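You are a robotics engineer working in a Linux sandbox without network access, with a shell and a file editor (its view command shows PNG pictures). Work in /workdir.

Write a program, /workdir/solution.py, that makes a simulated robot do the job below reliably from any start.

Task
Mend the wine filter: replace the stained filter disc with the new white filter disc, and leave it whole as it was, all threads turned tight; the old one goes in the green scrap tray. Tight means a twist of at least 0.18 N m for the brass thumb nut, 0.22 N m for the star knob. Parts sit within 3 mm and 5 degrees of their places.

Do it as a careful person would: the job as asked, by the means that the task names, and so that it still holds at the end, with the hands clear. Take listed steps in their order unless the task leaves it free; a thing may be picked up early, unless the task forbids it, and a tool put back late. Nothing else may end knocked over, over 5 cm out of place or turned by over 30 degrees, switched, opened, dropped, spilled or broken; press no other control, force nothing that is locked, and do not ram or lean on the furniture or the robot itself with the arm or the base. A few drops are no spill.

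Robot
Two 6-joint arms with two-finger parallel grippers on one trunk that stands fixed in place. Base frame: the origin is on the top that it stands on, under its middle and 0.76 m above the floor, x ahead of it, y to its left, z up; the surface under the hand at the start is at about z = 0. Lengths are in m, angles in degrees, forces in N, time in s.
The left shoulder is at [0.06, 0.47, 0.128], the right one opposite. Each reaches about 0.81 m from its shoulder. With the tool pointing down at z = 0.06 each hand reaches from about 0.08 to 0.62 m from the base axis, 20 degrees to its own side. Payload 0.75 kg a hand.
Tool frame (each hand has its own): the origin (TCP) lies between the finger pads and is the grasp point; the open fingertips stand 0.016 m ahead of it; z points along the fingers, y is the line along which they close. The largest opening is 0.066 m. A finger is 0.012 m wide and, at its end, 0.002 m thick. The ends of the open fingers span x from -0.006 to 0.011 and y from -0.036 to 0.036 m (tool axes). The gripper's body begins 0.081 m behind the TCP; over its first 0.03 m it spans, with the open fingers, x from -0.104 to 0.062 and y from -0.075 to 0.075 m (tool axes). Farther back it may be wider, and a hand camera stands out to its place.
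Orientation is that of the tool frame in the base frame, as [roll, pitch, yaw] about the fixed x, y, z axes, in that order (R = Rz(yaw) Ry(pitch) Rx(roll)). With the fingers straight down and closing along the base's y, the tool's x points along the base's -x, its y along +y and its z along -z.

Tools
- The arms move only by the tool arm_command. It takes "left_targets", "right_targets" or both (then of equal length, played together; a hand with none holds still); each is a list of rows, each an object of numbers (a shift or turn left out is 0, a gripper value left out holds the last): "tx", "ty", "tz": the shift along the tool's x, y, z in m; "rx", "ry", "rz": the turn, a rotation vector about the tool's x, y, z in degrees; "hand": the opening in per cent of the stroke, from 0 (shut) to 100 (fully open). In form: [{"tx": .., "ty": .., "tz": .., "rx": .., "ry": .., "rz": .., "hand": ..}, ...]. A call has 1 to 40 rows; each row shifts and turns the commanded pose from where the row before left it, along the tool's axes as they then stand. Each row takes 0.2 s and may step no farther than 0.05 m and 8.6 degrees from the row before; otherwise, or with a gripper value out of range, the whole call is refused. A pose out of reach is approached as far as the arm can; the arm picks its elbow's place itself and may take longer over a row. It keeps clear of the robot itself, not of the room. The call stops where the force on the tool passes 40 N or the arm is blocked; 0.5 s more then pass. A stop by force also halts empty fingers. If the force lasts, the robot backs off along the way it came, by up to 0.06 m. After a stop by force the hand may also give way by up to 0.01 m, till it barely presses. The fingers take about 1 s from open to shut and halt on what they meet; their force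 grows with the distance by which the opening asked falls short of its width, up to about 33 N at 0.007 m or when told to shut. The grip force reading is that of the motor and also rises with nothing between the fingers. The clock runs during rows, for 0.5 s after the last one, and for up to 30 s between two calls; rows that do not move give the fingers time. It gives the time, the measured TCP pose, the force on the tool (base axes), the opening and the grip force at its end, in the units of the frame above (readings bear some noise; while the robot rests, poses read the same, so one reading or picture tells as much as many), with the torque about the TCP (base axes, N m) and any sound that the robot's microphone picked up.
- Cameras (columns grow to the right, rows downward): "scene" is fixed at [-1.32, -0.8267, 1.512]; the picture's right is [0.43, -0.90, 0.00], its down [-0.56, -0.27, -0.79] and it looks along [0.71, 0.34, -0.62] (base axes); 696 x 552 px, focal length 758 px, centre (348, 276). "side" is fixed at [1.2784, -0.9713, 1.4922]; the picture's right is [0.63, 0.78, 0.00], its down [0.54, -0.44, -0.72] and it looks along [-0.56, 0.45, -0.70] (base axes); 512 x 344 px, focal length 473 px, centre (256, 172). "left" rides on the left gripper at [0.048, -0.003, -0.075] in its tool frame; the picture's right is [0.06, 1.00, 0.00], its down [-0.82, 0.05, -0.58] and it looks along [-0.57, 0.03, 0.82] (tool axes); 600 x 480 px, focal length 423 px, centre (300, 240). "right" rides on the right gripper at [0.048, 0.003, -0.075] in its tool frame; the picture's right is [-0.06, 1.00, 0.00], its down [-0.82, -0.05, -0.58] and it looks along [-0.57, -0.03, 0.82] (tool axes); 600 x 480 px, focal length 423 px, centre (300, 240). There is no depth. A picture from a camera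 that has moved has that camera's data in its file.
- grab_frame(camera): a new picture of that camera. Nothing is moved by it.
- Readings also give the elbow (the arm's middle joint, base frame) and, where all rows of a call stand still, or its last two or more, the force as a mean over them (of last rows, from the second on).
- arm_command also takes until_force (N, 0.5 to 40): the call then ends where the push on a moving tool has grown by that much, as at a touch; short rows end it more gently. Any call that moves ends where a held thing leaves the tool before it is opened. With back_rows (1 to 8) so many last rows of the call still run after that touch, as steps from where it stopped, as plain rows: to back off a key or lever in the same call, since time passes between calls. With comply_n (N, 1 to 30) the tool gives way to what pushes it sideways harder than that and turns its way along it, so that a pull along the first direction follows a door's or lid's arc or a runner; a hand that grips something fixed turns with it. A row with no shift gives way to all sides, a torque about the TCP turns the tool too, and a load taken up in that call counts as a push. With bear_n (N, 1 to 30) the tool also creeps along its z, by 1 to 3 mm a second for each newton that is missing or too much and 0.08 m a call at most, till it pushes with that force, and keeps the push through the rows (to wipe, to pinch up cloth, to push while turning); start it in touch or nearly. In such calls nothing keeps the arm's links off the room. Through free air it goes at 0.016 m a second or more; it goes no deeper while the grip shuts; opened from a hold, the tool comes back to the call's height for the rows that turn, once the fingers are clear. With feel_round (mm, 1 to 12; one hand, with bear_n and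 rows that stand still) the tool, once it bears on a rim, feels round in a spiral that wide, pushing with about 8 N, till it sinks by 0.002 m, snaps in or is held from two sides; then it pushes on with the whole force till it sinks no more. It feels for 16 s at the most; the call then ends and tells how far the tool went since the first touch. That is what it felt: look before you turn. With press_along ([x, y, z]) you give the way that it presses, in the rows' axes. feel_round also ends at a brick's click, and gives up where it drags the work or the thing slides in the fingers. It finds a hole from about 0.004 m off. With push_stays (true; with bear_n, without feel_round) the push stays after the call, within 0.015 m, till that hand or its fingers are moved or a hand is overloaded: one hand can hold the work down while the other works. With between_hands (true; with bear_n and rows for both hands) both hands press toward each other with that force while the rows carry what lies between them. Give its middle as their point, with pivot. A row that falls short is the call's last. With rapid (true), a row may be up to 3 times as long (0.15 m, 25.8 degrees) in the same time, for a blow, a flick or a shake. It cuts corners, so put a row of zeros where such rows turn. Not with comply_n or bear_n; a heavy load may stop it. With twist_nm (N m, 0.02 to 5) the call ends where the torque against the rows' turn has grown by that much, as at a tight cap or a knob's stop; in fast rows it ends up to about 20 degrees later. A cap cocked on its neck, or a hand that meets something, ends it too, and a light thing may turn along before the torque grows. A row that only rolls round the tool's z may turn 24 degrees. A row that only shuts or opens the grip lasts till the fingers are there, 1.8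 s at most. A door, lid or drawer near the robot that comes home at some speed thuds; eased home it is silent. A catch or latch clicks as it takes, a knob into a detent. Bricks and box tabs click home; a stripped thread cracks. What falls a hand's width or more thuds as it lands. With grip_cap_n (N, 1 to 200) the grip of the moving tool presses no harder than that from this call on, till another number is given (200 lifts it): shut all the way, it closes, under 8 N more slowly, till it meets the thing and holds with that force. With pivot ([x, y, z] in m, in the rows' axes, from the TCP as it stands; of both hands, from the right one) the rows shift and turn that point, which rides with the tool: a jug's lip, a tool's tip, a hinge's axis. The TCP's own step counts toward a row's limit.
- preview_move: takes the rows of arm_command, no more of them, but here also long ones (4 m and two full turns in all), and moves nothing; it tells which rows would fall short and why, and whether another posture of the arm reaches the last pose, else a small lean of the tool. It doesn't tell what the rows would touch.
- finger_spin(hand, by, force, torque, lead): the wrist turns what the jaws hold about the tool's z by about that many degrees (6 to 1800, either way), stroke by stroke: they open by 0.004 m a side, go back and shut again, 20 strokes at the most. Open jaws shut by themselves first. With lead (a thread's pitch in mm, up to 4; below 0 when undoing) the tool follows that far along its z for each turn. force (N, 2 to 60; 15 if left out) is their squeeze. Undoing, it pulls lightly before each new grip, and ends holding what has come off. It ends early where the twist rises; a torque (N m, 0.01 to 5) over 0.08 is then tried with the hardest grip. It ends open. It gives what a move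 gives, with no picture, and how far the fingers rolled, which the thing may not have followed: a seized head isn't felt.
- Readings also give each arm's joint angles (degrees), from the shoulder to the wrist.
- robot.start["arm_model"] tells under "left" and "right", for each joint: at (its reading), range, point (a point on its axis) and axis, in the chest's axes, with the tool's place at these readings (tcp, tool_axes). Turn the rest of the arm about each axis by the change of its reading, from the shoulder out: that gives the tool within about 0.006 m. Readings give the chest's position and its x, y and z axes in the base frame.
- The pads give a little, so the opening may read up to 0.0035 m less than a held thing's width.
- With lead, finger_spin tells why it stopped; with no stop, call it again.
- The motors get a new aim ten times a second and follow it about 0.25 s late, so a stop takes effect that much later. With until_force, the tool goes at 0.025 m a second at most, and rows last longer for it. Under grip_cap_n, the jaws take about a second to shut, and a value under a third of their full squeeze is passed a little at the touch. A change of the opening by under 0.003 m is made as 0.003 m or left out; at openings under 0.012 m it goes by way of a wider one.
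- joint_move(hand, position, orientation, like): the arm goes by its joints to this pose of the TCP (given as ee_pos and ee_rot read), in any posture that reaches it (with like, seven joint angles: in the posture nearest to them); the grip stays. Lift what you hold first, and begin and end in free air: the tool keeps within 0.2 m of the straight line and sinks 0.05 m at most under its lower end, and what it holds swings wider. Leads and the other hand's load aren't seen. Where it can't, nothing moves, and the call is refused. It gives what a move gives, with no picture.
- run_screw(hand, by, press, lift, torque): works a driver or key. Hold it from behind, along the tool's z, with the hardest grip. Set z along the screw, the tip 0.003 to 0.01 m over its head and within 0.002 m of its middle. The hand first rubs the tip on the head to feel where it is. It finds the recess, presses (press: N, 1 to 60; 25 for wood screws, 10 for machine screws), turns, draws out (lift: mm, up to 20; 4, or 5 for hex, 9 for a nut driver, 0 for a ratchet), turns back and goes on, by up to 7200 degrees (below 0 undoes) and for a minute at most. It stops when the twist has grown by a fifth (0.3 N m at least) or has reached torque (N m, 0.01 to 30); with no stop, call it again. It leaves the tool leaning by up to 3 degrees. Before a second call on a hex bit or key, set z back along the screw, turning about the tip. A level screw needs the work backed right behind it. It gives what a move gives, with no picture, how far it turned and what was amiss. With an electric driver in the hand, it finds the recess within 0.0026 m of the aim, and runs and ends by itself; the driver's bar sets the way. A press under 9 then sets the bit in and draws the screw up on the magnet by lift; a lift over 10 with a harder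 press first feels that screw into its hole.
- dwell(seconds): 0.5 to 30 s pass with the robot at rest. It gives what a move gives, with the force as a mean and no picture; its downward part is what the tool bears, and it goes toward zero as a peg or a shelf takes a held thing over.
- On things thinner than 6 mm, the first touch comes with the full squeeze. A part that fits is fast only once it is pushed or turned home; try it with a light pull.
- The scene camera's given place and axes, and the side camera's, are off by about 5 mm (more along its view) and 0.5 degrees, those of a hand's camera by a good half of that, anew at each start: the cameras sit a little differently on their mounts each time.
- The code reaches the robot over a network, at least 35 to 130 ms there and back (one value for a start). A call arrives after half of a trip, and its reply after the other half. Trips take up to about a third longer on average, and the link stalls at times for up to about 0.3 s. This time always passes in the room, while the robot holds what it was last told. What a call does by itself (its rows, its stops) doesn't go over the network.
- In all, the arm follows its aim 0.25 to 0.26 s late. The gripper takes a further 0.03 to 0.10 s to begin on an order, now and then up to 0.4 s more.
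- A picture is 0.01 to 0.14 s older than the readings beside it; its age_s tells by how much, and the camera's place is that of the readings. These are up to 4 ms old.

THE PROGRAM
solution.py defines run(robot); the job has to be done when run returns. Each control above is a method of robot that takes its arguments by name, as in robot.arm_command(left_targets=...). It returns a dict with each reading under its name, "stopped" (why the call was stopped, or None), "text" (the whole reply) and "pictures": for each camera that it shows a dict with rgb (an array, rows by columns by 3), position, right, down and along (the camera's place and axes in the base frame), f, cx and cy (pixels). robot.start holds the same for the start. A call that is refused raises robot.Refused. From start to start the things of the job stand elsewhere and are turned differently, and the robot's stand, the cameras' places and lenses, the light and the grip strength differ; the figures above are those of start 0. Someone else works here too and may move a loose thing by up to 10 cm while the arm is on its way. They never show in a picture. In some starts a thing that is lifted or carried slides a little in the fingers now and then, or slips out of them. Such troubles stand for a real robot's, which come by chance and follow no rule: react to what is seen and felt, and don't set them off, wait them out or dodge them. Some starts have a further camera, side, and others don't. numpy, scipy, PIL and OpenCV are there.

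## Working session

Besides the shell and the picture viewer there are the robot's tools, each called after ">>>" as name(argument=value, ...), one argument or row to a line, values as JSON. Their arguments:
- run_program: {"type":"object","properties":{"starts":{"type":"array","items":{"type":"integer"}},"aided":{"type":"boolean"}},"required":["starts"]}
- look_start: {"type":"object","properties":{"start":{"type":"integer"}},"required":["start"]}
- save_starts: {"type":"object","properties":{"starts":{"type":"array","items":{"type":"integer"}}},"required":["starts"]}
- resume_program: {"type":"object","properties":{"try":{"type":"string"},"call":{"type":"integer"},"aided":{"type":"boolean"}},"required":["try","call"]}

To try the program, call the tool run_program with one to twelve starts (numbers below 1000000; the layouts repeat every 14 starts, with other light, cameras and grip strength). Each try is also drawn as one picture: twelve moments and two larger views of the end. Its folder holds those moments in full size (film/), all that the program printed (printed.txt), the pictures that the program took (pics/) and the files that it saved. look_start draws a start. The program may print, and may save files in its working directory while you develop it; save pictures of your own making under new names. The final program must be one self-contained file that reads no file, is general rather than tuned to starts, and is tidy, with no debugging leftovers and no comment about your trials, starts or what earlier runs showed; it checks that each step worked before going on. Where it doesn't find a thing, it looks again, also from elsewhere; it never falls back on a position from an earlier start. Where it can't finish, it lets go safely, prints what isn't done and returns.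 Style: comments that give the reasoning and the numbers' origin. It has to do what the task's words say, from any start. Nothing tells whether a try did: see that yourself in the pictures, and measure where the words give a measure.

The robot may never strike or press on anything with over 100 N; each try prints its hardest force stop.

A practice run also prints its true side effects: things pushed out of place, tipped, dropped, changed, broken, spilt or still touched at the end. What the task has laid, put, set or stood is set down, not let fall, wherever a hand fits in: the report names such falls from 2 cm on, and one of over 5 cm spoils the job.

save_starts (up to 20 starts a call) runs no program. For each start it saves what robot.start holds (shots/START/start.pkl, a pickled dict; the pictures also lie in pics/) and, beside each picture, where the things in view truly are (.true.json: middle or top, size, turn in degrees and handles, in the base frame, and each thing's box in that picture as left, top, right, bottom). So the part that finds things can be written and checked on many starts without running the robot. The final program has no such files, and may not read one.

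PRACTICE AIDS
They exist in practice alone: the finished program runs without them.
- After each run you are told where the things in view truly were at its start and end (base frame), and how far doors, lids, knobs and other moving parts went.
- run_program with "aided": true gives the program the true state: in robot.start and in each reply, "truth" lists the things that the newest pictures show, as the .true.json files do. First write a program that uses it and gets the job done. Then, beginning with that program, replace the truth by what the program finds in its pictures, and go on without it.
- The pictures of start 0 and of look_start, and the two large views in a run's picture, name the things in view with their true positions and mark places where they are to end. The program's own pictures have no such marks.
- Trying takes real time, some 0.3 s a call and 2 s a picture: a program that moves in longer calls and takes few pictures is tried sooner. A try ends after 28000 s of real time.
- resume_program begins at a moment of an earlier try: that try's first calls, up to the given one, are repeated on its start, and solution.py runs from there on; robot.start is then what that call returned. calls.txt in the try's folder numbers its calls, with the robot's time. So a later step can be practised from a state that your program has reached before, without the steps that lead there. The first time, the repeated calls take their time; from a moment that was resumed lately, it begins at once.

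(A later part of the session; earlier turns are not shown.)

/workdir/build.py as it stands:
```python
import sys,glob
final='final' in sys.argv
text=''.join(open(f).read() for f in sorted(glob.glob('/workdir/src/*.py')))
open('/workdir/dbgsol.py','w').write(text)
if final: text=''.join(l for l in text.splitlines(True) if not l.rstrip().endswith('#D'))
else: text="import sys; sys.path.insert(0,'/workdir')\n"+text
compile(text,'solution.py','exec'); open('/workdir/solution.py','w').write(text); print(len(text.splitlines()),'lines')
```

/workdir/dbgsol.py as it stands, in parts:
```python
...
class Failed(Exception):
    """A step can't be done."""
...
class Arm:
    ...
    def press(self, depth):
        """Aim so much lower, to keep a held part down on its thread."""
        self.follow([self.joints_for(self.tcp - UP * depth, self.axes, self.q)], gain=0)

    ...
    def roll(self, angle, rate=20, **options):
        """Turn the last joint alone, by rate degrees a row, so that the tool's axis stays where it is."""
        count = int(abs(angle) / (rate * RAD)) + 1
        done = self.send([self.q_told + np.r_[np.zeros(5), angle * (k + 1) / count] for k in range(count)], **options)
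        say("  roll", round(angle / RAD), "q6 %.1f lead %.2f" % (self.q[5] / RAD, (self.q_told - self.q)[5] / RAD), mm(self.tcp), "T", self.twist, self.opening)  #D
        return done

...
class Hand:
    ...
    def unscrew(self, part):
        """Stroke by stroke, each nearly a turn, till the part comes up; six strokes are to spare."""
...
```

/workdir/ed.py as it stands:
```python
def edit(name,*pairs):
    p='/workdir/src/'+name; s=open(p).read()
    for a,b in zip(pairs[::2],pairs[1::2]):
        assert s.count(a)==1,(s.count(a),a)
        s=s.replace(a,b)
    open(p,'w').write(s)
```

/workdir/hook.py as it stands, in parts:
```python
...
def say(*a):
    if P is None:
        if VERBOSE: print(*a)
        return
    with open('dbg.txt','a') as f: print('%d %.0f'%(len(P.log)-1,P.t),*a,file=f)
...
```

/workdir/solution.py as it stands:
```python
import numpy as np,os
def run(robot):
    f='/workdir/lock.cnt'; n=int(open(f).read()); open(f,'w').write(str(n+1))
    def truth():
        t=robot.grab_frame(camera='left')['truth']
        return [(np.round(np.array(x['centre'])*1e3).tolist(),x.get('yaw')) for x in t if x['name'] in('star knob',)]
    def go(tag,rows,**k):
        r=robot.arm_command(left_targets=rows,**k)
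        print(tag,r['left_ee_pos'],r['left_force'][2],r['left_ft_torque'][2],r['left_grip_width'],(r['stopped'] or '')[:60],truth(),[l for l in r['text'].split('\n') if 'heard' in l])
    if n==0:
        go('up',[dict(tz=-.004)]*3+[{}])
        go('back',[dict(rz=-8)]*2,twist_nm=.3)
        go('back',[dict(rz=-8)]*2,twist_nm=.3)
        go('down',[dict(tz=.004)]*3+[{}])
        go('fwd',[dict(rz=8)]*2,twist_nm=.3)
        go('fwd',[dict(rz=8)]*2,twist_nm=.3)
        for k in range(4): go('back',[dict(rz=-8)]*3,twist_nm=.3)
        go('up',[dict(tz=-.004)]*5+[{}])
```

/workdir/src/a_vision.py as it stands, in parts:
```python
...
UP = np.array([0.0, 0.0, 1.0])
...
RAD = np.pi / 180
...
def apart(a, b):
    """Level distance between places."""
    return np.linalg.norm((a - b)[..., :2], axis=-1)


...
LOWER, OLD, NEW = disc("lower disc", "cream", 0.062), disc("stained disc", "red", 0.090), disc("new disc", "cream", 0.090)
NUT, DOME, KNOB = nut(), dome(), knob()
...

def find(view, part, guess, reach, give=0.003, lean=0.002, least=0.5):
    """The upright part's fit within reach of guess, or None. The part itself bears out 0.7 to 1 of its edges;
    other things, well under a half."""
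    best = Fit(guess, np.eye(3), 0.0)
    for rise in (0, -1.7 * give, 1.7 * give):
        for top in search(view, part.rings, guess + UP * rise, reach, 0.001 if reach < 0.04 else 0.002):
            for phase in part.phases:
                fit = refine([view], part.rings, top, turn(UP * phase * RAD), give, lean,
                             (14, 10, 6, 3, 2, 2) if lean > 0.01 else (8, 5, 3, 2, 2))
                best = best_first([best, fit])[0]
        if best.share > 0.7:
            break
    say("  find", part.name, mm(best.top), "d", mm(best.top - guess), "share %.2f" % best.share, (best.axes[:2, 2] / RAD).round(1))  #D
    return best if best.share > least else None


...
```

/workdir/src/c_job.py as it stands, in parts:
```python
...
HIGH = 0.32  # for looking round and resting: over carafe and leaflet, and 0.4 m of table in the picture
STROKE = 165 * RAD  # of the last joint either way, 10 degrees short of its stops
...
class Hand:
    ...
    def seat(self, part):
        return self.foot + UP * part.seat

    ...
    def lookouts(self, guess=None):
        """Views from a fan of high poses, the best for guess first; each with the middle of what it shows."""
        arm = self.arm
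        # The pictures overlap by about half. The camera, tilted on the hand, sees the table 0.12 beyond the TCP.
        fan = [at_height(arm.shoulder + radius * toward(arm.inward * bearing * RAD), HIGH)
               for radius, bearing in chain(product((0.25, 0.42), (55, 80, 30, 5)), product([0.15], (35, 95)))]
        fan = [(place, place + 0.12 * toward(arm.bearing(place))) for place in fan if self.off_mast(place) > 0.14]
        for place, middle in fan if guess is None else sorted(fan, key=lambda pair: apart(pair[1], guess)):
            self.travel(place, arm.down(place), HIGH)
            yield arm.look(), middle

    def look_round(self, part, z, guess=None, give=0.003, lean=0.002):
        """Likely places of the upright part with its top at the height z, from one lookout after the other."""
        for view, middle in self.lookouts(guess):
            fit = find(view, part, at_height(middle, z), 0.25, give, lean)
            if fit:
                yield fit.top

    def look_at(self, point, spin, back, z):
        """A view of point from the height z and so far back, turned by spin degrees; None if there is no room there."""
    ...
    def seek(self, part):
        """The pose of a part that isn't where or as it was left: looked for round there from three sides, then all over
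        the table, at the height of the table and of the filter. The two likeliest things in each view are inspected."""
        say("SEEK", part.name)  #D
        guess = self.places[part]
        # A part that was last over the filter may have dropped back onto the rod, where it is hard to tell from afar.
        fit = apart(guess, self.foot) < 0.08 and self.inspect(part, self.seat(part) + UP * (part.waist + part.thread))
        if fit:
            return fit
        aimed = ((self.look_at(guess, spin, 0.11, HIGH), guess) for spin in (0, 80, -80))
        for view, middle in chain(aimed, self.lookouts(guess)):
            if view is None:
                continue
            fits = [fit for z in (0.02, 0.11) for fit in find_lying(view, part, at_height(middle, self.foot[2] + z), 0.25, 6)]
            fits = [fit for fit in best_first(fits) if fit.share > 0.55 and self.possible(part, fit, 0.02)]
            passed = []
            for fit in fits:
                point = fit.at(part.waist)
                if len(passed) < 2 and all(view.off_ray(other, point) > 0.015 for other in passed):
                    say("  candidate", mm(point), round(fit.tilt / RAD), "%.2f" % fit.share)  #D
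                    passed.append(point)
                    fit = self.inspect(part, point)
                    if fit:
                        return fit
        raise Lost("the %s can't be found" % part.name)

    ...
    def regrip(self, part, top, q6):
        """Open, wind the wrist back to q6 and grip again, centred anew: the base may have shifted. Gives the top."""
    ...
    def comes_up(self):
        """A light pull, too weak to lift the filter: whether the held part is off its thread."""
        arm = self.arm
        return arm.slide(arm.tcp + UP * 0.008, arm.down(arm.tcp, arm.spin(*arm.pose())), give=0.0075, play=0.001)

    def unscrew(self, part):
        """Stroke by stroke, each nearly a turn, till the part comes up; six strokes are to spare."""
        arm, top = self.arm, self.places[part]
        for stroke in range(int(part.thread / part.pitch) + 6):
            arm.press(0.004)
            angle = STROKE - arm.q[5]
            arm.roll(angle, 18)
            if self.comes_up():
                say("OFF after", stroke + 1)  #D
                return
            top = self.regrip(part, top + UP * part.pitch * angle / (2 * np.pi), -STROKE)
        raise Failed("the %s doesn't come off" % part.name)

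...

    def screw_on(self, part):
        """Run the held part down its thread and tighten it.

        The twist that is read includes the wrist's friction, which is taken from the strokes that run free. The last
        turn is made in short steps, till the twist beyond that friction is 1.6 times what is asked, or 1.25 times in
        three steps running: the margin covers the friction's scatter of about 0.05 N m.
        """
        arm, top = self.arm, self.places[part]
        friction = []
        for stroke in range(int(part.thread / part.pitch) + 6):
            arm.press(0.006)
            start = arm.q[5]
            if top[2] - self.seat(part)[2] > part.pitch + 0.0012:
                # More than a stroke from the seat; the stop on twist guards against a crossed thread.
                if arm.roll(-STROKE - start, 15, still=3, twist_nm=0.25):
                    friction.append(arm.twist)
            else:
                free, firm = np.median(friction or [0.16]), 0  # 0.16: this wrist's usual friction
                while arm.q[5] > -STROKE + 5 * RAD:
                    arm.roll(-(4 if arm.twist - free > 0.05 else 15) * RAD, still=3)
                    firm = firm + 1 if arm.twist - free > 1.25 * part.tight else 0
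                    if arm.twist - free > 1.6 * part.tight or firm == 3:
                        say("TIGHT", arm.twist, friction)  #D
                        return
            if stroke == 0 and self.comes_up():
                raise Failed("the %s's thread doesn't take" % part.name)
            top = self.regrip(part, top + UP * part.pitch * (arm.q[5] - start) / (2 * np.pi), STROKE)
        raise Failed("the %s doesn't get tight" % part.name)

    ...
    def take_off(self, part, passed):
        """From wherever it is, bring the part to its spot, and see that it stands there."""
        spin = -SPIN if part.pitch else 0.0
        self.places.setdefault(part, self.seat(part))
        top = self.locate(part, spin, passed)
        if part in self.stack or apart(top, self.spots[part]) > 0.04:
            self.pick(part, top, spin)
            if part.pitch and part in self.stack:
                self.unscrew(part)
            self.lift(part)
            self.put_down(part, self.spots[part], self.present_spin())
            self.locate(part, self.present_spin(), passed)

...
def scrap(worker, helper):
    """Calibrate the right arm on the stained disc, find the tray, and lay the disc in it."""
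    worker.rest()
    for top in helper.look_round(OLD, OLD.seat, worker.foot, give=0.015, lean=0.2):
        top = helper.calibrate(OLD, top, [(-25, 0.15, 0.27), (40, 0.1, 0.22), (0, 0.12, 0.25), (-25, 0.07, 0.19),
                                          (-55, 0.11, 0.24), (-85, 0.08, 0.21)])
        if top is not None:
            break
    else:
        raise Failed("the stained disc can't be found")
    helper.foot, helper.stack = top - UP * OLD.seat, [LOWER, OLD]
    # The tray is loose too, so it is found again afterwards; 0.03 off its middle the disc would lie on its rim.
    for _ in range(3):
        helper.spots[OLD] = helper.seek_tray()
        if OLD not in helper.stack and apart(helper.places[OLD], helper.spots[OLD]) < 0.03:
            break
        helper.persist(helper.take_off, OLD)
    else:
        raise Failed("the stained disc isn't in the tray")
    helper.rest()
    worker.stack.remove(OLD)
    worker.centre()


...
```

```bash
cd /workdir && for d in runs/04[023]_*; do echo -n "${d#runs/}: "; awk '/PICK star/{exit} /# (lookouts|hover)/{t=substr($4,1,1)} /find star knob/{for(i=1;i<=NF;i++) if($i=="share") printf "%s%s ",t,$(i+1)} /find new disc/{for(i=1;i<=NF;i++) if($i=="share" && t=="l" && !c) printf "N%s ",$(i+1)} / cal /{c++} END{print "cal",c}' $d/dbg.txt; done
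```

```text
040_start14: N0.79 N0.99 l0.97 h0.90 h0.92 cal 6
040_start19: N0.96 N0.97 l0.44 l0.75 h0.86 h0.90 cal 7
040_start22: N0.97 N0.95 l0.44 l0.77 h0.85 h0.90 cal 7
040_start24: N0.96 N0.99 l0.73 h0.88 h0.93 cal 7
040_start25: N0.97 N0.98 l0.43 l0.72 h0.85 h0.90 cal 7
040_start26: N0.97 N0.98 l0.83 h0.92 h0.88 cal 7
040_start27: N0.96 N0.97 l0.37 l0.67 h0.83 h0.90 cal 7
042_start42: N0.78 N0.98 l0.98 h0.92 h0.83 cal 6
042_start43: N0.99 N0.97 l0.40 l0.39 l0.72 h0.83 h0.92 cal 7
042_start44: N0.99 N0.98 l0.33 l0.37 l0.78 h0.88 h0.90 cal 7
042_start45: N0.98 N0.98 l0.37 l0.45 l0.48 l0.67 h0.90 h0.85 cal 7
042_start46: N0.99 N0.98 l0.34 l0.37 l0.59 h0.83 h0.90 cal 7
042_start47: N0.98 N0.96 l0.36 l0.34 l0.66 h0.92 h0.92 cal 7
042_start48: N0.70 N1.00 l0.95 h0.92 h0.90 cal 6
042_start49: N0.98 N0.98 l0.36 l0.38 l0.64 h0.82 h0.92 cal 7
042_start50: N0.99 N0.98 l0.40 l0.35 l0.66 h0.87 h0.92 cal 7
042_start52: N0.94 N0.97 l0.33 l0.75 h0.92 h0.92 cal 7
042_start53: N0.98 N0.99 l0.42 l0.39 l0.70 h0.85 h0.92 cal 7
042_start54: N0.96 N0.99 l0.88 h0.86 h0.88 cal 7
043_start56: N0.75 N0.97 l0.97 h0.92 h0.86 cal 6
043_start57: N0.98 N0.97 l0.53 h0.22 l0.37 l0.68 h0.87 h0.90 cal 7
043_start58: N0.99 N0.98 l0.39 l0.40 l0.65 h0.86 h0.88 cal 7
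043_start59: N0.97 N0.97 l0.33 l0.37 l0.57 h0.85 h0.90 cal 7
043_start60: N0.95 N0.97 l0.32 l0.36 l0.65 h0.85 h0.93 cal 7
043_start61: N0.98 N0.99 l0.36 l0.34 l0.71 h0.88 h0.90 cal 7
043_start62: N0.72 N0.97 l0.95 h0.90 h0.92 cal 6
043_start63: N0.98 N0.98 l0.39 l0.45 l0.73 h0.88 h0.90 cal 7
043_start64: N0.97 N0.97 l0.39 l0.45 l0.63 h0.85 h0.92 cal 7
043_start65: N0.25 N0.23 N0.40 N0.27 N0.30 N0.46 N0.24 N0.18 N0.98 N0.99 l0.95 h0.97 h0.90 cal 6
043_start66: N0.96 N0.97 l0.34 l0.73 h0.86 h0.92 cal 7
043_start67: N0.97 N0.97 l0.38 l0.38 l0.68 h0.86 h0.86 cal 7
```

```bash
cd /workdir && for x in "66:dome" "58:star knob" "64:thumb nut" "57:thumb nut"; do s=${x%%:*}; p=${x#*:}; n=$(grep -n "AGAIN the $p wasn't" runs/043_start$s/dbg.txt | head -1 | cut -d: -f1); echo "== $s"; sed -n "$((n-26)),$((n))p" runs/043_start$s/dbg.txt | grep -v -E "move|roll" | tail -$([ $s = 64 ] && echo 16 || echo 7) | cut -c1-125; done
```

```text
== 66
625 831 PICK dome
627 833     nudge [103.6 164.8 126.1] [ 0.  1. -1.] [0.1 0.  0.2]
628 834     nudge [103.6 164.8 118.1] [ 0.5 -0.5  0.2] [0.1 0.  0.1]
629 834     nudge [103.6 164.8 114.2] [ 0.3  0.2 -0.1] [0.1 0.  0.1]
630 834 # seize dome dome (66, 120, 48) t0 y-105.0
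630 834   find dome [100.9 152.5  96.5] d [ -2.6 -12.3   0.5] share 0.19 [-0. -0.]
630 834 AGAIN the dome wasn't gripped
== 58
170 246     nudge [431.2 175.   35.2] [0.5 0.1 0.3] [-0.  -0.   0.4]
171 247     nudge [431.2 175.   31.5] [ 0.1 -0.2 -0.1] [-0.  -0.   0.4]
172 248     nudge [431.2 175.   27.3] [ 0.4 -0.6  0.3] [-0.1 -0.   0.4]
173 249     nudge [431.2 175.   26.7] [-0.5  0.3 -0.8] [-0.   0.1  0.4]
173 249   ready [ 0.5 -0.3  0.8]
174 250   grip 0.0 [430.5 175.7  24.6]
174 250 AGAIN the star knob wasn't gripped
== 64
325 440     nudge [242.  -11.5 125.7] [-0.6  0.6 -3.6] [ 0.3  0.2 -0.2]
326 440 # seize thumb nut 
326 440   find thumb nut [242.2 -11.5 105.5] d [ 0.2 -0.1  0.1] share 0.78 [-0. -0.]
327 441     nudge [242.2 -11.5 118.2] [-0.4  0.8 -7. ] [ 0.3  0.3 -0.2]
328 442     nudge [242.2 -11.5 111. ] [-0.2  1.2  0.2] [ 0.4  0.3 -0.1]
329 443     nudge [242.2 -11.5 111. ] [-1.2 -1.   1. ] [-0.2  0.1 -0.3]
330 444     nudge [242.2 -11.5 111. ] [-1.1 -0.7 -1.6] [-0.1  0.1 -0.2]
331 445     nudge [242.2 -11.5 111. ] [-0.4 -0.5  2.9] [-0.2  0.  -0.1]
332 446     nudge [242.2 -11.5 111. ] [-1.   0.6 -1.2] [ 0.3  0.3 -0.1]
333 447     nudge [242.2 -11.5 111. ] [-0.2  0.9 -1.3] [0.3 0.2 0. ]
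334 448     nudge [242.2 -11.5 111. ] [ 1.6 -3.7  6.2] [-0.8 -0.2 -0. ]
335 449     nudge [242.2 -11.5 111. ] [ 0.6 -3.3  4.5] [-0.7 -0.1 -0. ]
336 450     nudge [242.2 -11.5 111. ] [ 2.1 -0.8  0.6] [-0.3  0.1  0.1]
337 451     nudge [242.2 -11.5 111. ] [-0.3  0.5 -1.9] [ 0.  -0.  -0.2]
337 451   UNSETTLED [-0.3  0.5 -1.9]
337 451 AGAIN the thumb nut wasn't gripped
== 57
358 480     nudge [328.1 110.2  29.9] [ 0.4 -0.6  0.6] [ 0.  -0.3  0.1]
359 481     nudge [328.1 110.2  28.3] [ 0.3 -0.3  0.8] [-0.1 -0.3  0.2]
360 482     nudge [328.1 110.2  25.1] [ 0.6 -0.3  3.9] [-0.1 -0.4  0.4]
361 483     nudge [328.1 110.2  25. ] [ 0.6 -0.5  3.9] [ 0.  -0.5  0.2]
362 484     nudge [328.1 110.2  24.9] [ 0.8 -0.5  4.1] [-0.4 -0.5  0.6]
362 484   blocked at [328.9 109.7  29. ]
362 484 AGAIN the thumb nut wasn't gripped
```

```bash
cd /workdir && python3 - <<'E'
from ed import edit
edit('a_vision.py','''def find(view, part, guess, reach, give=0.003, lean=0.002, least=0.5):
    """The upright part's fit within reach of guess, or None. The part itself bears out 0.7 to 1 of its edges;
    other things, well under a half."""
''','''def find(view, part, guess, reach, give=0.003, lean=0.002, least=0.5):
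    """The upright part's fit within reach of guess, or None. The part itself bears out 0.7 to 1 of its edges; other
    things, under a half. For the nut both are a quarter less: its knurl frays its rim, and little else is yellow."""
''','''    return best if best.share > least else None''','''    return best if best.share > least * (0.75 if part is NUT else 1) else None''')
edit('c_job.py','''        """Views from a fan of high poses, the best for guess first; each with the middle of what it shows."""
        arm = self.arm
''','''        """Views from high up, each with the middle of what it shows: of guess from three sides, as the fingers hide
        much of each picture, then from a fan of poses, the best for guess first."""
        arm = self.arm
        for spin in () if guess is None else (0, 80, -80):
            view = self.look_at(guess, spin, 0.11, HIGH)
            if view:
                yield view, guess
''',
'''        aimed = ((self.look_at(guess, spin, 0.11, HIGH), guess) for spin in (0, 80, -80))
        for view, middle in chain(aimed, self.lookouts(guess)):
            if view is None:
                continue
''','''        for view, middle in self.lookouts(guess):
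''',
'''        """The pose of a part that isn't where or as it was left: looked for round there from three sides, then all over
        the table, at the height of the table and of the filter. The two likeliest things in each view are inspected."""''',
'''        """The pose of a part that isn't where or as it was left. It is looked for at the height of the table and of the
        filter, and the two likeliest things in each view are inspected."""''',
'''            arm.press(0.004)
            angle = STROKE - arm.q[5]
            arm.roll(angle, 18)
            if self.comes_up():
                say("OFF after", stroke + 1)  #D
                return
            top = self.regrip(part, top + UP * part.pitch * angle / (2 * np.pi), -STROKE)
''','''            risen, start = top[2] - self.seat(part)[2], arm.q[5]
            if stroke or risen < part.thread - 0.002:  # one that has dropped back onto the rod may be free as it is
                arm.press(0.004)
                # Well off its seat it runs free; should it jam, fingers that go on turning would drag the filter along.
                arm.roll(STROKE - start, 18, **({"twist_nm": 0.3} if risen > 0.003 else {}))
            if self.comes_up():
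                say("OFF after", stroke + 1)  #D
                return
            top = self.regrip(part, top + UP * part.pitch * (arm.q[5] - start) / (2 * np.pi), -STROKE)
''',
'''                free, firm = np.median(friction or [0.16]), 0  # 0.16: this wrist's usual friction
                while arm.q[5] > -STROKE + 5 * RAD:
                    arm.roll(-(4 if arm.twist - free > 0.05 else 15) * RAD, still=3)
                    firm = firm + 1 if arm.twist - free > 1.25 * part.tight else 0
                    if arm.twist - free > 1.6 * part.tight or firm == 3:
                        say("TIGHT", arm.twist, friction)  #D
                        return
''','''                if self.tighten(part, np.median(friction or [0.15])):  # 0.15: this wrist's usual friction
                    say("TIGHT", arm.twist, friction)  #D
                    return
''',
'''    def screw_on(self, part):
        """Run the held part down its thread and tighten it.

        The twist that is read includes the wrist's friction, which is taken from the strokes that run free. The last
        turn is made in short steps, till the twist beyond that friction is 1.6 times what is asked, or 1.25 times in
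        three steps running: the margin covers the friction's scatter of about 0.05 N m.
        """
''','''    def tighten(self, part, friction):
        """One stroke in short steps; whether the twist beyond the wrist's friction has reached 1.6 times what is asked,
        or 1.25 times in three steps running: the margin covers the friction's scatter of about 0.05 N m.
        Fingers that skid round the part push the hand off the axis. At 4 mm that ends the stroke, before they drag the
        filter along, and one step with the lesser twist will do."""
        arm = self.arm
        start, firm, twist = arm.tcp, [], 0.0
        while arm.q[5] > -STROKE + 5 * RAD:
            arm.roll(-(4 if twist > 0.05 else 15) * RAD, still=3)
            twist = arm.twist - friction
            firm.append(twist > 1.25 * part.tight)
            if twist > 1.6 * part.tight or sum(firm[-3:]) == 3:
                return True
            if apart(arm.tcp, start) > 0.004:
                return any(firm)
        return False

    def screw_on(self, part):
        """Run the held part down its thread and tighten it. The strokes that run free show the wrist's own friction."""
''',
'''        if part in self.stack or apart(top, self.spots[part]) > 0.04:''','''        if part in self.stack or apart(top, self.spots[part]) > 0.03:''',
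'''apart(helper.places[OLD], helper.spots[OLD]) < 0.03:''','''apart(helper.places[OLD], helper.spots[OLD]) <= 0.03:''')
E
grep -n -A22 "def screw_on" src/c_job.py; python3 build.py; python3 mock.py 2>&1 | cut -c1-120 | grep -v "0.057"
```

```text
517:    def screw_on(self, part):
518-        """Run the held part down its thread and tighten it. The strokes that run free show the wrist's own friction."""
519-        arm, top = self.arm, self.places[part]
520-        friction = []
521-        for stroke in range(int(part.thread / part.pitch) + 6):
522-            arm.press(0.006)
523-            start = arm.q[5]
524-            if top[2] - self.seat(part)[2] > part.pitch + 0.0012:
525-                # More than a stroke from the seat; the stop on twist guards against a crossed thread.
526-                if arm.roll(-STROKE - start, 15, still=3, twist_nm=0.25):
527-                    friction.append(arm.twist)
528-            else:
529-                if self.tighten(part, np.median(friction or [0.15])):  # 0.15: this wrist's usual friction
530-                    say("TIGHT", arm.twist, friction)  #D
531-                    return
532-            if stroke == 0 and self.comes_up():
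533-                raise Failed("the %s's thread doesn't take" % part.name)
534-            top = self.regrip(part, top + UP * part.pitch * (arm.q[5] - start) / (2 * np.pi), STROKE)
535-        raise Failed("the %s doesn't get tight" % part.name)
536-
537-    # The steps of the job
538-
539-    def locate(self, part, spin, passed):
1534 lines
[ 0.145 -0.007] ok mast 31 q5 46 []
[0.145 0.043] ok mast 44 q5 46 []
[0.145 0.093] ok mast 65 q5 44 []
[ 0.195 -0.007] ok mast 74 q5 46 []
[0.195 0.043] ok mast 93 q5 44 []
[0.195 0.093] ok mast 66 q5 40 []
[ 0.245 -0.007] ok mast 90 q5 52 ['put_down dome clip 5 z250', 'thread_on dome clip 5 z250']
[0.245 0.043] ok mast 82 q5 50 []
[0.245 0.093] ok mast 93 q5 36 []
[ 0.295 -0.007] ok mast 97 q5 45 ['put_down dome clip 25 z250', 'put_on  clip 4 z213', 'thread_on dome clip 26 z250']
[0.295 0.043] ok mast 84 q5 44 []
[0.295 0.093] ok mast 90 q5 33 []
```

```bash
cd /workdir && python3 - <<'E'
from ed import edit
edit('c_job.py','''            start = arm.q[5]
            if top[2] - self.seat(part)[2] > part.pitch + 0.0012:
                # More than a stroke from the seat; the stop on twist guards against a crossed thread.
                if arm.roll(-STROKE - start, 15, still=3, twist_nm=0.25):
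                    friction.append(arm.twist)
            else:
                if self.tighten(part, np.median(friction or [0.15])):  # 0.15: this wrist's usual friction
                    say("TIGHT", arm.twist, friction)  #D
                    return
''','''            to_go, start = top[2] - self.seat(part)[2], arm.q[5]
            if to_go < part.pitch + 0.0012:  # within a stroke of the seat, as far as the camera can tell
                if self.tighten(part, np.median(friction or [0.15])):  # 0.15: this wrist's usual friction
                    say("TIGHT", arm.twist, friction)  #D
                    return
            elif arm.roll(-STROKE - start, 15, still=3, twist_nm=0.25):
                friction.append(arm.twist)
            elif to_go > part.pitch + 0.004:
                self.unscrew(part)
                raise Failed("the %s's thread is crossed" % part.name)
''')
E
python3 build.py; python3 -m pyflakes dbgsol.py 2>&1 | head; awk 'length>130' src/*.py | grep -v "#D" | head; cp -r src old/src_047; python3 build.py; head -c 300 solution.py
```

```text
1535 lines
python3.13: No module named pyflakes
1535 lines
import sys; sys.path.insert(0,'/workdir')
"""Mend the wine filter: replace its stained disc with the new one.

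The filter is a stack on a threaded rod: base, lower disc, stained disc, thumb nut, clear dome, star knob. The left arm
takes off knob, dome and nut and sets them down. The right arm, on th
```

>>> run_program(
  starts=[70,71,72,73,74,75,76,77,78,79,80,81],
  aided=true,
)

```text
start 70: the program ran to its end; ended at 973 s after 717 calls; force stops 0; side effects: none; picture: runs/047_start70/film.png
truly, at the start (base frame, m): white filter disc middle [0.145, 0.043, 0.048], turned -90.0 degrees; white filter disc middle [0.17, 0.258, 0.028], turned -90.0 degrees; filter dome middle [0.145, 0.043, 0.078], turned -90.0 degrees; brass thumb nut middle [0.145, 0.043, 0.097], turned -90.0 degrees; star knob middle [0.145, 0.043, 0.14], turned -90.0 degrees; stained filter disc middle [0.145, 0.043, 0.076], turned -90.0 degrees; green scrap tray top [0.22, -0.211, 0.004], turned -92.0 degrees; wine filter leaflet middle [0.45, -0.38, 0.133], turned -88.0 degrees; glass middle [0.465, 0.227, 0.045], turned -171.0 degrees; disc board middle [0.17, 0.258, 0.015], turned -90.0 degrees; water carafe middle [0.51, 0.328, 0.105], turned 180.0 degrees; wine filter base middle [0.145, 0.043, 0.067], turned -90.0 degrees; scrap tray middle [0.22, -0.211, 0.014], turned -92.0 degrees; orange middle [0.42, 0.513, 0.038], turned -177.0 degrees; fruit bowl middle [0.455, 0.503, 0.036], turned -180.0 degrees; apple middle [0.492, 0.504, 0.037], turned -179.0 degrees
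truly, at the end (base frame, m): white filter disc middle [0.144, 0.043, 0.048], turned -91.0 degrees; white filter disc middle [0.145, 0.043, 0.076], turned -107.0 degrees; filter dome middle [0.145, 0.042, 0.078], turned -91.0 degrees; brass thumb nut middle [0.145, 0.043, 0.097], turned 17.0 degrees; star knob middle [0.145, 0.043, 0.139], turned 12.0 degrees; stained filter disc middle [0.223, -0.203, 0.018], turned -111.0 degrees; green scrap tray top [0.22, -0.21, 0.004], turned -92.0 degrees; wine filter leaflet middle [0.45, -0.38, 0.133], turned -88.0 degrees; orange middle [0.42, 0.513, 0.038], turned -177.0 degrees; fruit bowl middle [0.455, 0.503, 0.036], turned -180.0 degrees; water carafe middle [0.51, 0.328, 0.105], turned 180.0 degrees; apple middle [0.492, 0.504, 0.037], turned -179.0 degrees; disc board middle [0.171, 0.258, 0.015], turned -90.0 degrees; scrap tray middle [0.22, -0.21, 0.014], turned -92.0 degrees; glass middle [0.465, 0.227, 0.045], turned -171.0 degrees
The filter is mended.

start 71: the program ran to its end; ended at 1107 s after 783 calls; force stops 0; side effects: none; picture: runs/047_start71/film.png
truly, at the start (base frame, m): white filter disc middle [0.245, -0.007, 0.048], turned -90.0 degrees; white filter disc middle [0.27, 0.208, 0.028], turned -90.0 degrees; filter dome middle [0.245, -0.007, 0.078], turned -90.0 degrees; brass thumb nut middle [0.245, -0.007, 0.097], turned -90.0 degrees; star knob middle [0.245, -0.007, 0.14], turned -90.0 degrees; stained filter disc middle [0.245, -0.007, 0.076], turned -90.0 degrees; green scrap tray top [0.314, -0.229, 0.004], turned -102.0 degrees; scrap tray middle [0.314, -0.229, 0.014], turned -102.0 degrees; disc board middle [0.27, 0.208, 0.015], turned -90.0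 degrees; wine filter base middle [0.245, -0.007, 0.067], turned -90.0 degrees; wine filter leaflet middle [0.54, -0.415, 0.133], turned -89.0 degrees
truly, at the end (base frame, m): white filter disc middle [0.245, -0.008, 0.048], turned -91.0 degrees; white filter disc middle [0.244, -0.007, 0.076], turned -109.0 degrees; filter dome middle [0.246, -0.007, 0.078], turned -90.0 degrees; brass thumb nut middle [0.245, -0.007, 0.097], turned 26.0 degrees; star knob middle [0.245, -0.007, 0.139], turned 10.0 degrees; stained filter disc middle [0.321, -0.224, 0.018], turned -116.0 degrees; green scrap tray top [0.314, -0.229, 0.004], turned -102.0 degrees; wine filter leaflet middle [0.54, -0.415, 0.133], turned -89.0 degrees; scrap tray middle [0.314, -0.229, 0.014], turned -102.0 degrees; orange middle [0.52, 0.463, 0.038], turned -178.0 degrees; disc board middle [0.27, 0.208, 0.015], turned -90.0 degrees; fruit bowl middle [0.555, 0.453, 0.036], turned 180.0 degrees; apple middle [0.592, 0.454, 0.037], turned -179.0 degrees
The filter is mended.

start 72: the program ran to its end; ended at 1130 s after 802 calls; force stops 0; side effects: none; picture: runs/047_start72/film.png
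truly, at the start (base frame, m): white filter disc middle [0.245, -0.007, 0.048], turned -90.0 degrees; white filter disc middle [0.27, 0.208, 0.028], turned -90.0 degrees; filter dome middle [0.245, -0.007, 0.078], turned -90.0 degrees; brass thumb nut middle [0.245, -0.007, 0.097], turned -90.0 degrees; star knob middle [0.245, -0.007, 0.14], turned -90.0 degrees; stained filter disc middle [0.245, -0.007, 0.076], turned -90.0 degrees; green scrap tray top [0.302, -0.224, 0.004], turned -81.0 degrees; wine filter base middle [0.245, -0.007, 0.067], turned -90.0 degrees; scrap tray middle [0.302, -0.224, 0.014], turned -81.0 degrees; disc board middle [0.27, 0.208, 0.015], turned -90.0 degrees; glass middle [0.598, 0.129, 0.045], turned 169.0 degrees; water carafe middle [0.61, 0.278, 0.105], turned 180.0 degrees; wine filter leaflet middle [0.549, -0.402, 0.133], turned -94.0 degrees
truly, at the end (base frame, m): white filter disc middle [0.246, -0.007, 0.048], turned -91.0 degrees; white filter disc middle [0.245, -0.007, 0.076], turned -109.0 degrees; filter dome middle [0.245, -0.006, 0.078], turned -88.0 degrees; brass thumb nut middle [0.245, -0.007, 0.097], turned 26.0 degrees; star knob middle [0.245, -0.007, 0.139], turned 17.0 degrees; stained filter disc middle [0.304, -0.218, 0.018], turned -112.0 degrees; green scrap tray top [0.302, -0.224, 0.004], turned -81.0 degrees; wine filter leaflet middle [0.549, -0.402, 0.133], turned -94.0 degrees; orange middle [0.503, 0.466, 0.038], turned -177.0 degrees; scrap tray middle [0.302, -0.224, 0.014], turned -81.0 degrees; disc board middle [0.271, 0.208, 0.015], turned -90.0 degrees; fruit bowl middle [0.539, 0.456, 0.036], turned -180.0 degrees; apple middle [0.576, 0.458, 0.037], turned -179.0 degrees; water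 carafe middle [0.61, 0.278, 0.105], turned 180.0 degrees
The filter is mended.

start 73: the program ran to its end; ended at 1016 s after 735 calls; force stops 0; side effects: none; picture: runs/047_start73/film.png
truly, at the start (base frame, m): white filter disc middle [0.245, -0.007, 0.048], turned -90.0 degrees; white filter disc middle [0.27, 0.208, 0.028], turned -90.0 degrees; filter dome middle [0.245, -0.007, 0.078], turned -90.0 degrees; brass thumb nut middle [0.245, -0.007, 0.097], turned -90.0 degrees; star knob middle [0.245, -0.007, 0.14], turned -90.0 degrees; stained filter disc middle [0.245, -0.007, 0.076], turned -90.0 degrees; green scrap tray top [0.269, -0.274, 0.004], turned -92.0 degrees; disc board middle [0.27, 0.208, 0.015], turned -90.0 degrees; wine filter base middle [0.245, -0.007, 0.067], turned -90.0 degrees; scrap tray middle [0.269, -0.274, 0.014], turned -92.0 degrees; glass middle [0.585, 0.134, 0.045], turned -176.0 degrees; water carafe middle [0.61, 0.278, 0.105], turned 180.0 degrees; wine filter leaflet middle [0.553, -0.396, 0.133], turned -90.0 degrees
truly, at the end (base frame, m): white filter disc middle [0.245, -0.007, 0.048], turned -90.0 degrees; white filter disc middle [0.244, -0.006, 0.076], turned -109.0 degrees; filter dome middle [0.246, -0.008, 0.078], turned -89.0 degrees; brass thumb nut middle [0.245, -0.007, 0.097], turned 27.0 degrees; star knob middle [0.245, -0.007, 0.139], turned 16.0 degrees; stained filter disc middle [0.271, -0.271, 0.018], turned -117.0 degrees; green scrap tray top [0.27, -0.274, 0.004], turned -92.0 degrees; scrap tray middle [0.27, -0.274, 0.014], turned -92.0 degrees; wine filter leaflet middle [0.553, -0.396, 0.133], turned -90.0 degrees; orange middle [0.52, 0.463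, 0.038], turned -178.0 degrees; disc board middle [0.269, 0.209, 0.015], turned -90.0 degrees; fruit bowl middle [0.555, 0.453, 0.036], turned 180.0 degrees; apple middle [0.592, 0.454, 0.037], turned -179.0 degrees; water carafe middle [0.61, 0.278, 0.105], turned 180.0 degrees
The filter is mended.

start 74: the program ran to its end; ended at 969 s after 711 calls; force stops 0; side effects: none; picture: runs/047_start74/film.png
truly, at the start (base frame, m): white filter disc middle [0.245, -0.007, 0.048], turned -90.0 degrees; white filter disc middle [0.27, 0.208, 0.028], turned -90.0 degrees; filter dome middle [0.245, -0.007, 0.078], turned -90.0 degrees; brass thumb nut middle [0.245, -0.007, 0.097], turned -90.0 degrees; star knob middle [0.245, -0.007, 0.14], turned -90.0 degrees; stained filter disc middle [0.245, -0.007, 0.076], turned -90.0 degrees; green scrap tray top [0.313, -0.248, 0.004], turned -80.0 degrees; wine filter base middle [0.245, -0.007, 0.067], turned -90.0 degrees; disc board middle [0.27, 0.208, 0.015], turned -90.0 degrees; scrap tray middle [0.313, -0.248, 0.014], turned -80.0 degrees; glass middle [0.597, 0.13, 0.045], turned 156.0 degrees; water carafe middle [0.61, 0.278, 0.105], turned 180.0 degrees
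truly, at the end (base frame, m): white filter disc middle [0.246, -0.006, 0.048], turned -89.0 degrees; white filter disc middle [0.245, -0.005, 0.076], turned -114.0 degrees; filter dome middle [0.246, -0.007, 0.078], turned -89.0 degrees; brass thumb nut middle [0.246, -0.006, 0.097], turned 28.0 degrees; star knob middle [0.246, -0.006, 0.139], turned 19.0 degrees; stained filter disc middle [0.321, -0.244, 0.018], turned -117.0 degrees; green scrap tray top [0.313, -0.248, 0.004], turned -80.0 degrees; wine filter leaflet middle [0.552, -0.424, 0.133], turned -90.0 degrees; scrap tray middle [0.313, -0.248, 0.014], turned -80.0 degrees; orange middle [0.52, 0.463, 0.038], turned -178.0 degrees; disc board middle [0.271, 0.207, 0.015], turned -90.0 degrees; fruit bowl middle [0.555, 0.453, 0.036], turned 180.0 degrees; apple middle [0.592, 0.454, 0.037], turned -179.0 degrees; water carafe middle [0.61, 0.278, 0.105], turned 180.0 degrees
The filter is mended.

start 75: the program ran to its end; ended at 1027 s after 741 calls; force stops 0; side effects: none; picture: runs/047_start75/film.png
truly, at the start (base frame, m): white filter disc middle [0.245, -0.007, 0.048], turned -90.0 degrees; white filter disc middle [0.27, 0.208, 0.028], turned -90.0 degrees; filter dome middle [0.245, -0.007, 0.078], turned -90.0 degrees; brass thumb nut middle [0.245, -0.007, 0.097], turned -90.0 degrees; star knob middle [0.245, -0.007, 0.14], turned -90.0 degrees; stained filter disc middle [0.245, -0.007, 0.076], turned -90.0 degrees; green scrap tray top [0.296, -0.219, 0.004], turned -93.0 degrees; wine filter base middle [0.245, -0.007, 0.067], turned -90.0 degrees; disc board middle [0.27, 0.208, 0.015], turned -90.0 degrees; scrap tray middle [0.296, -0.219,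 0.014], turned -93.0 degrees; glass middle [0.591, 0.125, 0.045], turned -175.0 degrees; water carafe middle [0.61, 0.278, 0.105], turned 180.0 degrees
truly, at the end (base frame, m): white filter disc middle [0.245, -0.008, 0.048], turned -90.0 degrees; white filter disc middle [0.245, -0.007, 0.076], turned -109.0 degrees; filter dome middle [0.245, -0.008, 0.078], turned -87.0 degrees; brass thumb nut middle [0.245, -0.007, 0.097], turned 28.0 degrees; star knob middle [0.245, -0.007, 0.139], turned 71.0 degrees; stained filter disc middle [0.3, -0.214, 0.018], turned -113.0 degrees; green scrap tray top [0.296, -0.219, 0.004], turned -93.0 degrees; wine filter leaflet middle [0.538, -0.439, 0.133], turned -89.0 degrees; orange middle [0.52, 0.463, 0.038], turned -177.0 degrees; scrap tray middle [0.296, -0.219, 0.014], turned -93.0 degrees; disc board middle [0.269, 0.209, 0.015], turned -90.0 degrees; fruit bowl middle [0.555, 0.453, 0.036], turned -180.0 degrees; apple middle [0.592, 0.454, 0.037], turned -179.0 degrees; water carafe middle [0.61, 0.278, 0.105], turned 180.0 degrees
Trying again: the star knob's thread doesn't take
The filter is mended.

start 76: the program ran to its end; ended at 1000 s after 716 calls; force stops 0; side effects: none; picture: runs/047_start76/film.png
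truly, at the start (base frame, m): white filter disc middle [0.145, 0.043, 0.048], turned -90.0 degrees; white filter disc middle [0.17, 0.258, 0.028], turned -90.0 degrees; filter dome middle [0.145, 0.043, 0.078], turned -90.0 degrees; star knob middle [0.145, 0.043, 0.14], turned -90.0 degrees; stained filter disc middle [0.145, 0.043, 0.076], turned -90.0 degrees; green scrap tray top [0.223, -0.19, 0.004], turned -76.0 degrees; water carafe middle [0.51, 0.328, 0.105], turned 180.0 degrees; scrap tray middle [0.223, -0.19, 0.014], turned -76.0 degrees; glass middle [0.492, 0.22, 0.045], turned -159.0 degrees; disc board middle [0.17, 0.258, 0.015], turned -90.0 degrees; wine filter base middle [0.145, 0.043, 0.067], turned -90.0 degrees; orange middle [0.42, 0.513, 0.038], turned -178.0 degrees; fruit bowl middle [0.455, 0.503, 0.036], turned 180.0 degrees; apple middle [0.492, 0.504, 0.037], turned -179.0 degrees; wine filter leaflet middle [0.454, -0.379, 0.133], turned -88.0 degrees
truly, at the end (base frame, m): white filter disc middle [0.144, 0.043, 0.048], turned -91.0 degrees; white filter disc middle [0.144, 0.043, 0.076], turned -107.0 degrees; filter dome middle [0.146, 0.043, 0.078], turned -91.0 degrees; brass thumb nut middle [0.145, 0.043, 0.097], turned 16.0 degrees; star knob middle [0.145, 0.043, 0.139], turned 12.0 degrees; stained filter disc middle [0.223, -0.184, 0.018], turned -109.0 degrees; green scrap tray top [0.224, -0.19, 0.004], turned -76.0 degrees; wine filter leaflet middle [0.454, -0.379, 0.133], turned -88.0 degrees; orange middle [0.42, 0.513, 0.038], turned -178.0 degrees; water carafe middle [0.51, 0.328, 0.105], turned 180.0 degrees; fruit bowl middle [0.455, 0.503, 0.036], turned 180.0 degrees; apple middle [0.492, 0.504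, 0.037], turned -179.0 degrees; disc board middle [0.171, 0.257, 0.015], turned -90.0 degrees; scrap tray middle [0.224, -0.19, 0.014], turned -76.0 degrees; glass middle [0.492, 0.22, 0.045], turned -159.0 degrees
The filter is mended.

start 77: the program ran to its end; ended at 1028 s after 739 calls; force stops 0; side effects: none; picture: runs/047_start77/film.png
truly, at the start (base frame, m): white filter disc middle [0.245, -0.007, 0.048], turned -90.0 degrees; white filter disc middle [0.27, 0.208, 0.028], turned -90.0 degrees; filter dome middle [0.245, -0.007, 0.078], turned -90.0 degrees; brass thumb nut middle [0.245, -0.007, 0.097], turned -90.0 degrees; star knob middle [0.245, -0.007, 0.14], turned -90.0 degrees; stained filter disc middle [0.245, -0.007, 0.076], turned -90.0 degrees; green scrap tray top [0.302, -0.233, 0.004], turned -84.0 degrees; scrap tray middle [0.302, -0.233, 0.014], turned -84.0 degrees; wine filter base middle [0.245, -0.007, 0.067], turned -90.0 degrees; disc board middle [0.27, 0.208, 0.015], turned -90.0 degrees; wine filter leaflet middle [0.55, -0.404, 0.133], turned -91.0 degrees; glass middle [0.584, 0.127, 0.045], turned -154.0 degrees; water carafe middle [0.61, 0.278, 0.105], turned 180.0 degrees
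truly, at the end (base frame, m): white filter disc middle [0.245, -0.007, 0.048], turned -90.0 degrees; white filter disc middle [0.245, -0.007, 0.076], turned -109.0 degrees; filter dome middle [0.245, -0.006, 0.078], turned -88.0 degrees; star knob middle [0.245, -0.007, 0.139], turned 20.0 degrees; stained filter disc middle [0.304, -0.227, 0.018], turned -114.0 degrees; green scrap tray top [0.302, -0.233, 0.004], turned -84.0 degrees; wine filter leaflet middle [0.55, -0.404, 0.133], turned -91.0 degrees; scrap tray middle [0.302, -0.233, 0.014], turned -84.0 degrees; orange middle [0.52, 0.463, 0.038], turned -178.0 degrees; disc board middle [0.27, 0.209, 0.015], turned -90.0 degrees; fruit bowl middle [0.555, 0.453, 0.036], turned 180.0 degrees; apple middle [0.592, 0.454, 0.037], turned -179.0 degrees; water carafe middle [0.61, 0.278, 0.105], turned 180.0 degrees
The filter is mended.

start 78: the program ran to its end; ended at 973 s after 707 calls; force stops 0; side effects: none; picture: runs/047_start78/film.png
truly, at the start (base frame, m): white filter disc middle [0.245, -0.007, 0.048], turned -90.0 degrees; white filter disc middle [0.27, 0.208, 0.028], turned -90.0 degrees; filter dome middle [0.245, -0.007, 0.078], turned -90.0 degrees; star knob middle [0.245, -0.007, 0.14], turned -90.0 degrees; stained filter disc middle [0.245, -0.007, 0.076], turned -90.0 degrees; green scrap tray top [0.304, -0.253, 0.004], turned -75.0 degrees; scrap tray middle [0.304, -0.253, 0.014], turned -75.0 degrees; wine filter base middle [0.245, -0.007, 0.067], turned -90.0 degrees; disc board middle [0.27, 0.208, 0.015], turned -90.0 degrees; wine filter leaflet middle [0.559, -0.429, 0.133], turned -91.0 degrees; glass middle [0.601, 0.155, 0.045], turned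 -169.0 degrees; water carafe middle [0.61, 0.278, 0.105], turned 180.0 degrees
truly, at the end (base frame, m): white filter disc middle [0.245, -0.008, 0.048], turned -91.0 degrees; white filter disc middle [0.245, -0.008, 0.076], turned -109.0 degrees; filter dome middle [0.245, -0.008, 0.078], turned -89.0 degrees; brass thumb nut middle [0.245, -0.007, 0.097], turned 26.0 degrees; star knob middle [0.245, -0.007, 0.139], turned 20.0 degrees; stained filter disc middle [0.311, -0.251, 0.018], turned -119.0 degrees; green scrap tray top [0.304, -0.252, 0.004], turned -75.0 degrees; scrap tray middle [0.304, -0.252, 0.014], turned -75.0 degrees; wine filter leaflet middle [0.559, -0.429, 0.133], turned -91.0 degrees; orange middle [0.52, 0.463, 0.038], turned -178.0 degrees; disc board middle [0.269, 0.209, 0.015], turned -90.0 degrees; fruit bowl middle [0.555, 0.453, 0.036], turned 180.0 degrees; apple middle [0.592, 0.454, 0.037], turned -179.0 degrees; water carafe middle [0.61, 0.278, 0.105], turned 180.0 degrees
The filter is mended.

start 79: the program ran to its end; ended at 1033 s after 754 calls; force stops 0; side effects: none; picture: runs/047_start79/film.png
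truly, at the start (base frame, m): white filter disc middle [0.145, 0.043, 0.048], turned -90.0 degrees; white filter disc middle [0.17, 0.258, 0.028], turned -90.0 degrees; filter dome middle [0.145, 0.043, 0.078], turned -90.0 degrees; brass thumb nut middle [0.145, 0.043, 0.097], turned -90.0 degrees; star knob middle [0.145, 0.043, 0.14], turned -90.0 degrees; stained filter disc middle [0.145, 0.043, 0.076], turned -90.0 degrees; green scrap tray top [0.213, -0.173, 0.004], turned -95.0 degrees; water carafe middle [0.51, 0.328, 0.105], turned 180.0 degrees; scrap tray middle [0.213, -0.173, 0.014], turned -95.0 degrees; glass middle [0.495, 0.215, 0.045], turned 159.0 degrees; wine filter base middle [0.145, 0.043, 0.067], turned -90.0 degrees; orange middle [0.42, 0.513, 0.038], turned -178.0 degrees; disc board middle [0.17, 0.258, 0.015], turned -90.0 degrees; fruit bowl middle [0.455, 0.503, 0.036], turned 180.0 degrees; apple middle [0.492, 0.504, 0.037], turned -179.0 degrees; wine filter leaflet middle [0.451, -0.391, 0.133], turned -91.0 degrees
truly, at the end (base frame, m): white filter disc middle [0.148, 0.05, 0.048], turned -86.0 degrees; white filter disc middle [0.149, 0.051, 0.076], turned -101.0 degrees; filter dome middle [0.149, 0.05, 0.078], turned -90.0 degrees; brass thumb nut middle [0.148, 0.051, 0.097], turned 23.0 degrees; star knob middle [0.148, 0.051, 0.139], turned 12.0 degrees; stained filter disc middle [0.214, -0.168, 0.018], turned -108.0 degrees; green scrap tray top [0.213, -0.173, 0.004], turned -95.0 degrees; wine filter leaflet middle [0.451, -0.391, 0.133], turned -91.0 degrees; orange middle [0.42, 0.513, 0.038], turned -178.0 degrees; fruit bowl middle [0.455, 0.503, 0.036], turned 180.0 degrees; water carafe middle [0.51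, 0.328, 0.105], turned 180.0 degrees; apple middle [0.492, 0.504, 0.037], turned -179.0 degrees; disc board middle [0.17, 0.258, 0.015], turned -90.0 degrees; scrap tray middle [0.213, -0.173, 0.014], turned -95.0 degrees; glass middle [0.495, 0.215, 0.045], turned 159.0 degrees
Trying again: the dome slipped from the fingers
The filter is mended.

start 80: the program ran to its end; ended at 988 s after 741 calls; force stops 0; side effects: none; picture: runs/047_start80/film.png
truly, at the start (base frame, m): white filter disc middle [0.245, 0.043, 0.048], turned -90.0 degrees; white filter disc middle [0.27, 0.258, 0.028], turned -90.0 degrees; filter dome middle [0.245, 0.043, 0.078], turned -90.0 degrees; brass thumb nut middle [0.245, 0.043, 0.097], turned -90.0 degrees; star knob middle [0.245, 0.043, 0.14], turned -90.0 degrees; stained filter disc middle [0.245, 0.043, 0.076], turned -90.0 degrees; green scrap tray top [0.29, -0.198, 0.004], turned -85.0 degrees; wine filter base middle [0.245, 0.043, 0.067], turned -90.0 degrees; disc board middle [0.27, 0.258, 0.015], turned -90.0 degrees; scrap tray middle [0.29, -0.198, 0.014], turned -85.0 degrees; glass middle [0.572, 0.172, 0.045], turned -166.0 degrees; water carafe middle [0.61, 0.328, 0.105], turned 180.0 degrees
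truly, at the end (base frame, m): white filter disc middle [0.247, 0.047, 0.048], turned -87.0 degrees; white filter disc middle [0.247, 0.047, 0.076], turned -108.0 degrees; filter dome middle [0.247, 0.048, 0.078], turned -89.0 degrees; brass thumb nut middle [0.247, 0.047, 0.097], turned 33.0 degrees; star knob middle [0.247, 0.047, 0.139], turned 20.0 degrees; stained filter disc middle [0.293, -0.19, 0.018], turned -111.0 degrees; green scrap tray top [0.29, -0.198, 0.004], turned -85.0 degrees; wine filter leaflet middle [0.545, -0.399, 0.133], turned -88.0 degrees; disc board middle [0.27, 0.258, 0.015], turned -90.0 degrees; orange middle [0.52, 0.513, 0.038], turned -178.0 degrees; scrap tray middle [0.29, -0.198, 0.014], turned -85.0 degrees; fruit bowl middle [0.555, 0.503, 0.036], turned 180.0 degrees; water carafe middle [0.61, 0.328, 0.105], turned 180.0 degrees; apple middle [0.592, 0.504, 0.037], turned -179.0 degrees
The filter is mended.

start 81: the program ran to its end; ended at 997 s after 704 calls; force stops 0; side effects: none; picture: runs/047_start81/film.png
truly, at the start (base frame, m): white filter disc middle [0.245, -0.007, 0.048], turned -90.0 degrees; white filter disc middle [0.27, 0.208, 0.028], turned -90.0 degrees; filter dome middle [0.245, -0.007, 0.078], turned -90.0 degrees; brass thumb nut middle [0.245, -0.007, 0.097], turned -90.0 degrees; star knob middle [0.245, -0.007, 0.14], turned -90.0 degrees; stained filter disc middle [0.245, -0.007, 0.076], turned -90.0 degrees; green scrap tray top [0.3, -0.233, 0.004], turned -103.0 degrees; scrap tray middle [0.3, -0.233, 0.014], turned -103.0 degrees; wine filter base middle [0.245, -0.007, 0.067], turned -90.0 degrees; disc board middle [0.27, 0.208, 0.015], turned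 -90.0 degrees; wine filter leaflet middle [0.535, -0.398, 0.133], turned -90.0 degrees; glass middle [0.586, 0.148, 0.045], turned -140.0 degrees; water carafe middle [0.61, 0.278, 0.105], turned 180.0 degrees
truly, at the end (base frame, m): white filter disc middle [0.246, -0.007, 0.048], turned -90.0 degrees; white filter disc middle [0.245, -0.006, 0.076], turned -111.0 degrees; filter dome middle [0.246, -0.007, 0.078], turned -88.0 degrees; brass thumb nut middle [0.246, -0.006, 0.097], turned 27.0 degrees; star knob middle [0.246, -0.006, 0.139], turned 18.0 degrees; stained filter disc middle [0.307, -0.23, 0.018], turned -115.0 degrees; green scrap tray top [0.301, -0.233, 0.004], turned -103.0 degrees; wine filter leaflet middle [0.535, -0.398, 0.133], turned -90.0 degrees; scrap tray middle [0.301, -0.233, 0.014], turned -103.0 degrees; orange middle [0.52, 0.465, 0.038], turned -177.0 degrees; disc board middle [0.269, 0.209, 0.015], turned -90.0 degrees; fruit bowl middle [0.555, 0.455, 0.036], turned -180.0 degrees; apple middle [0.592, 0.456, 0.037], turned -179.0 degrees; water carafe middle [0.61, 0.278, 0.105], turned 180.0 degrees
The filter is mended.
```

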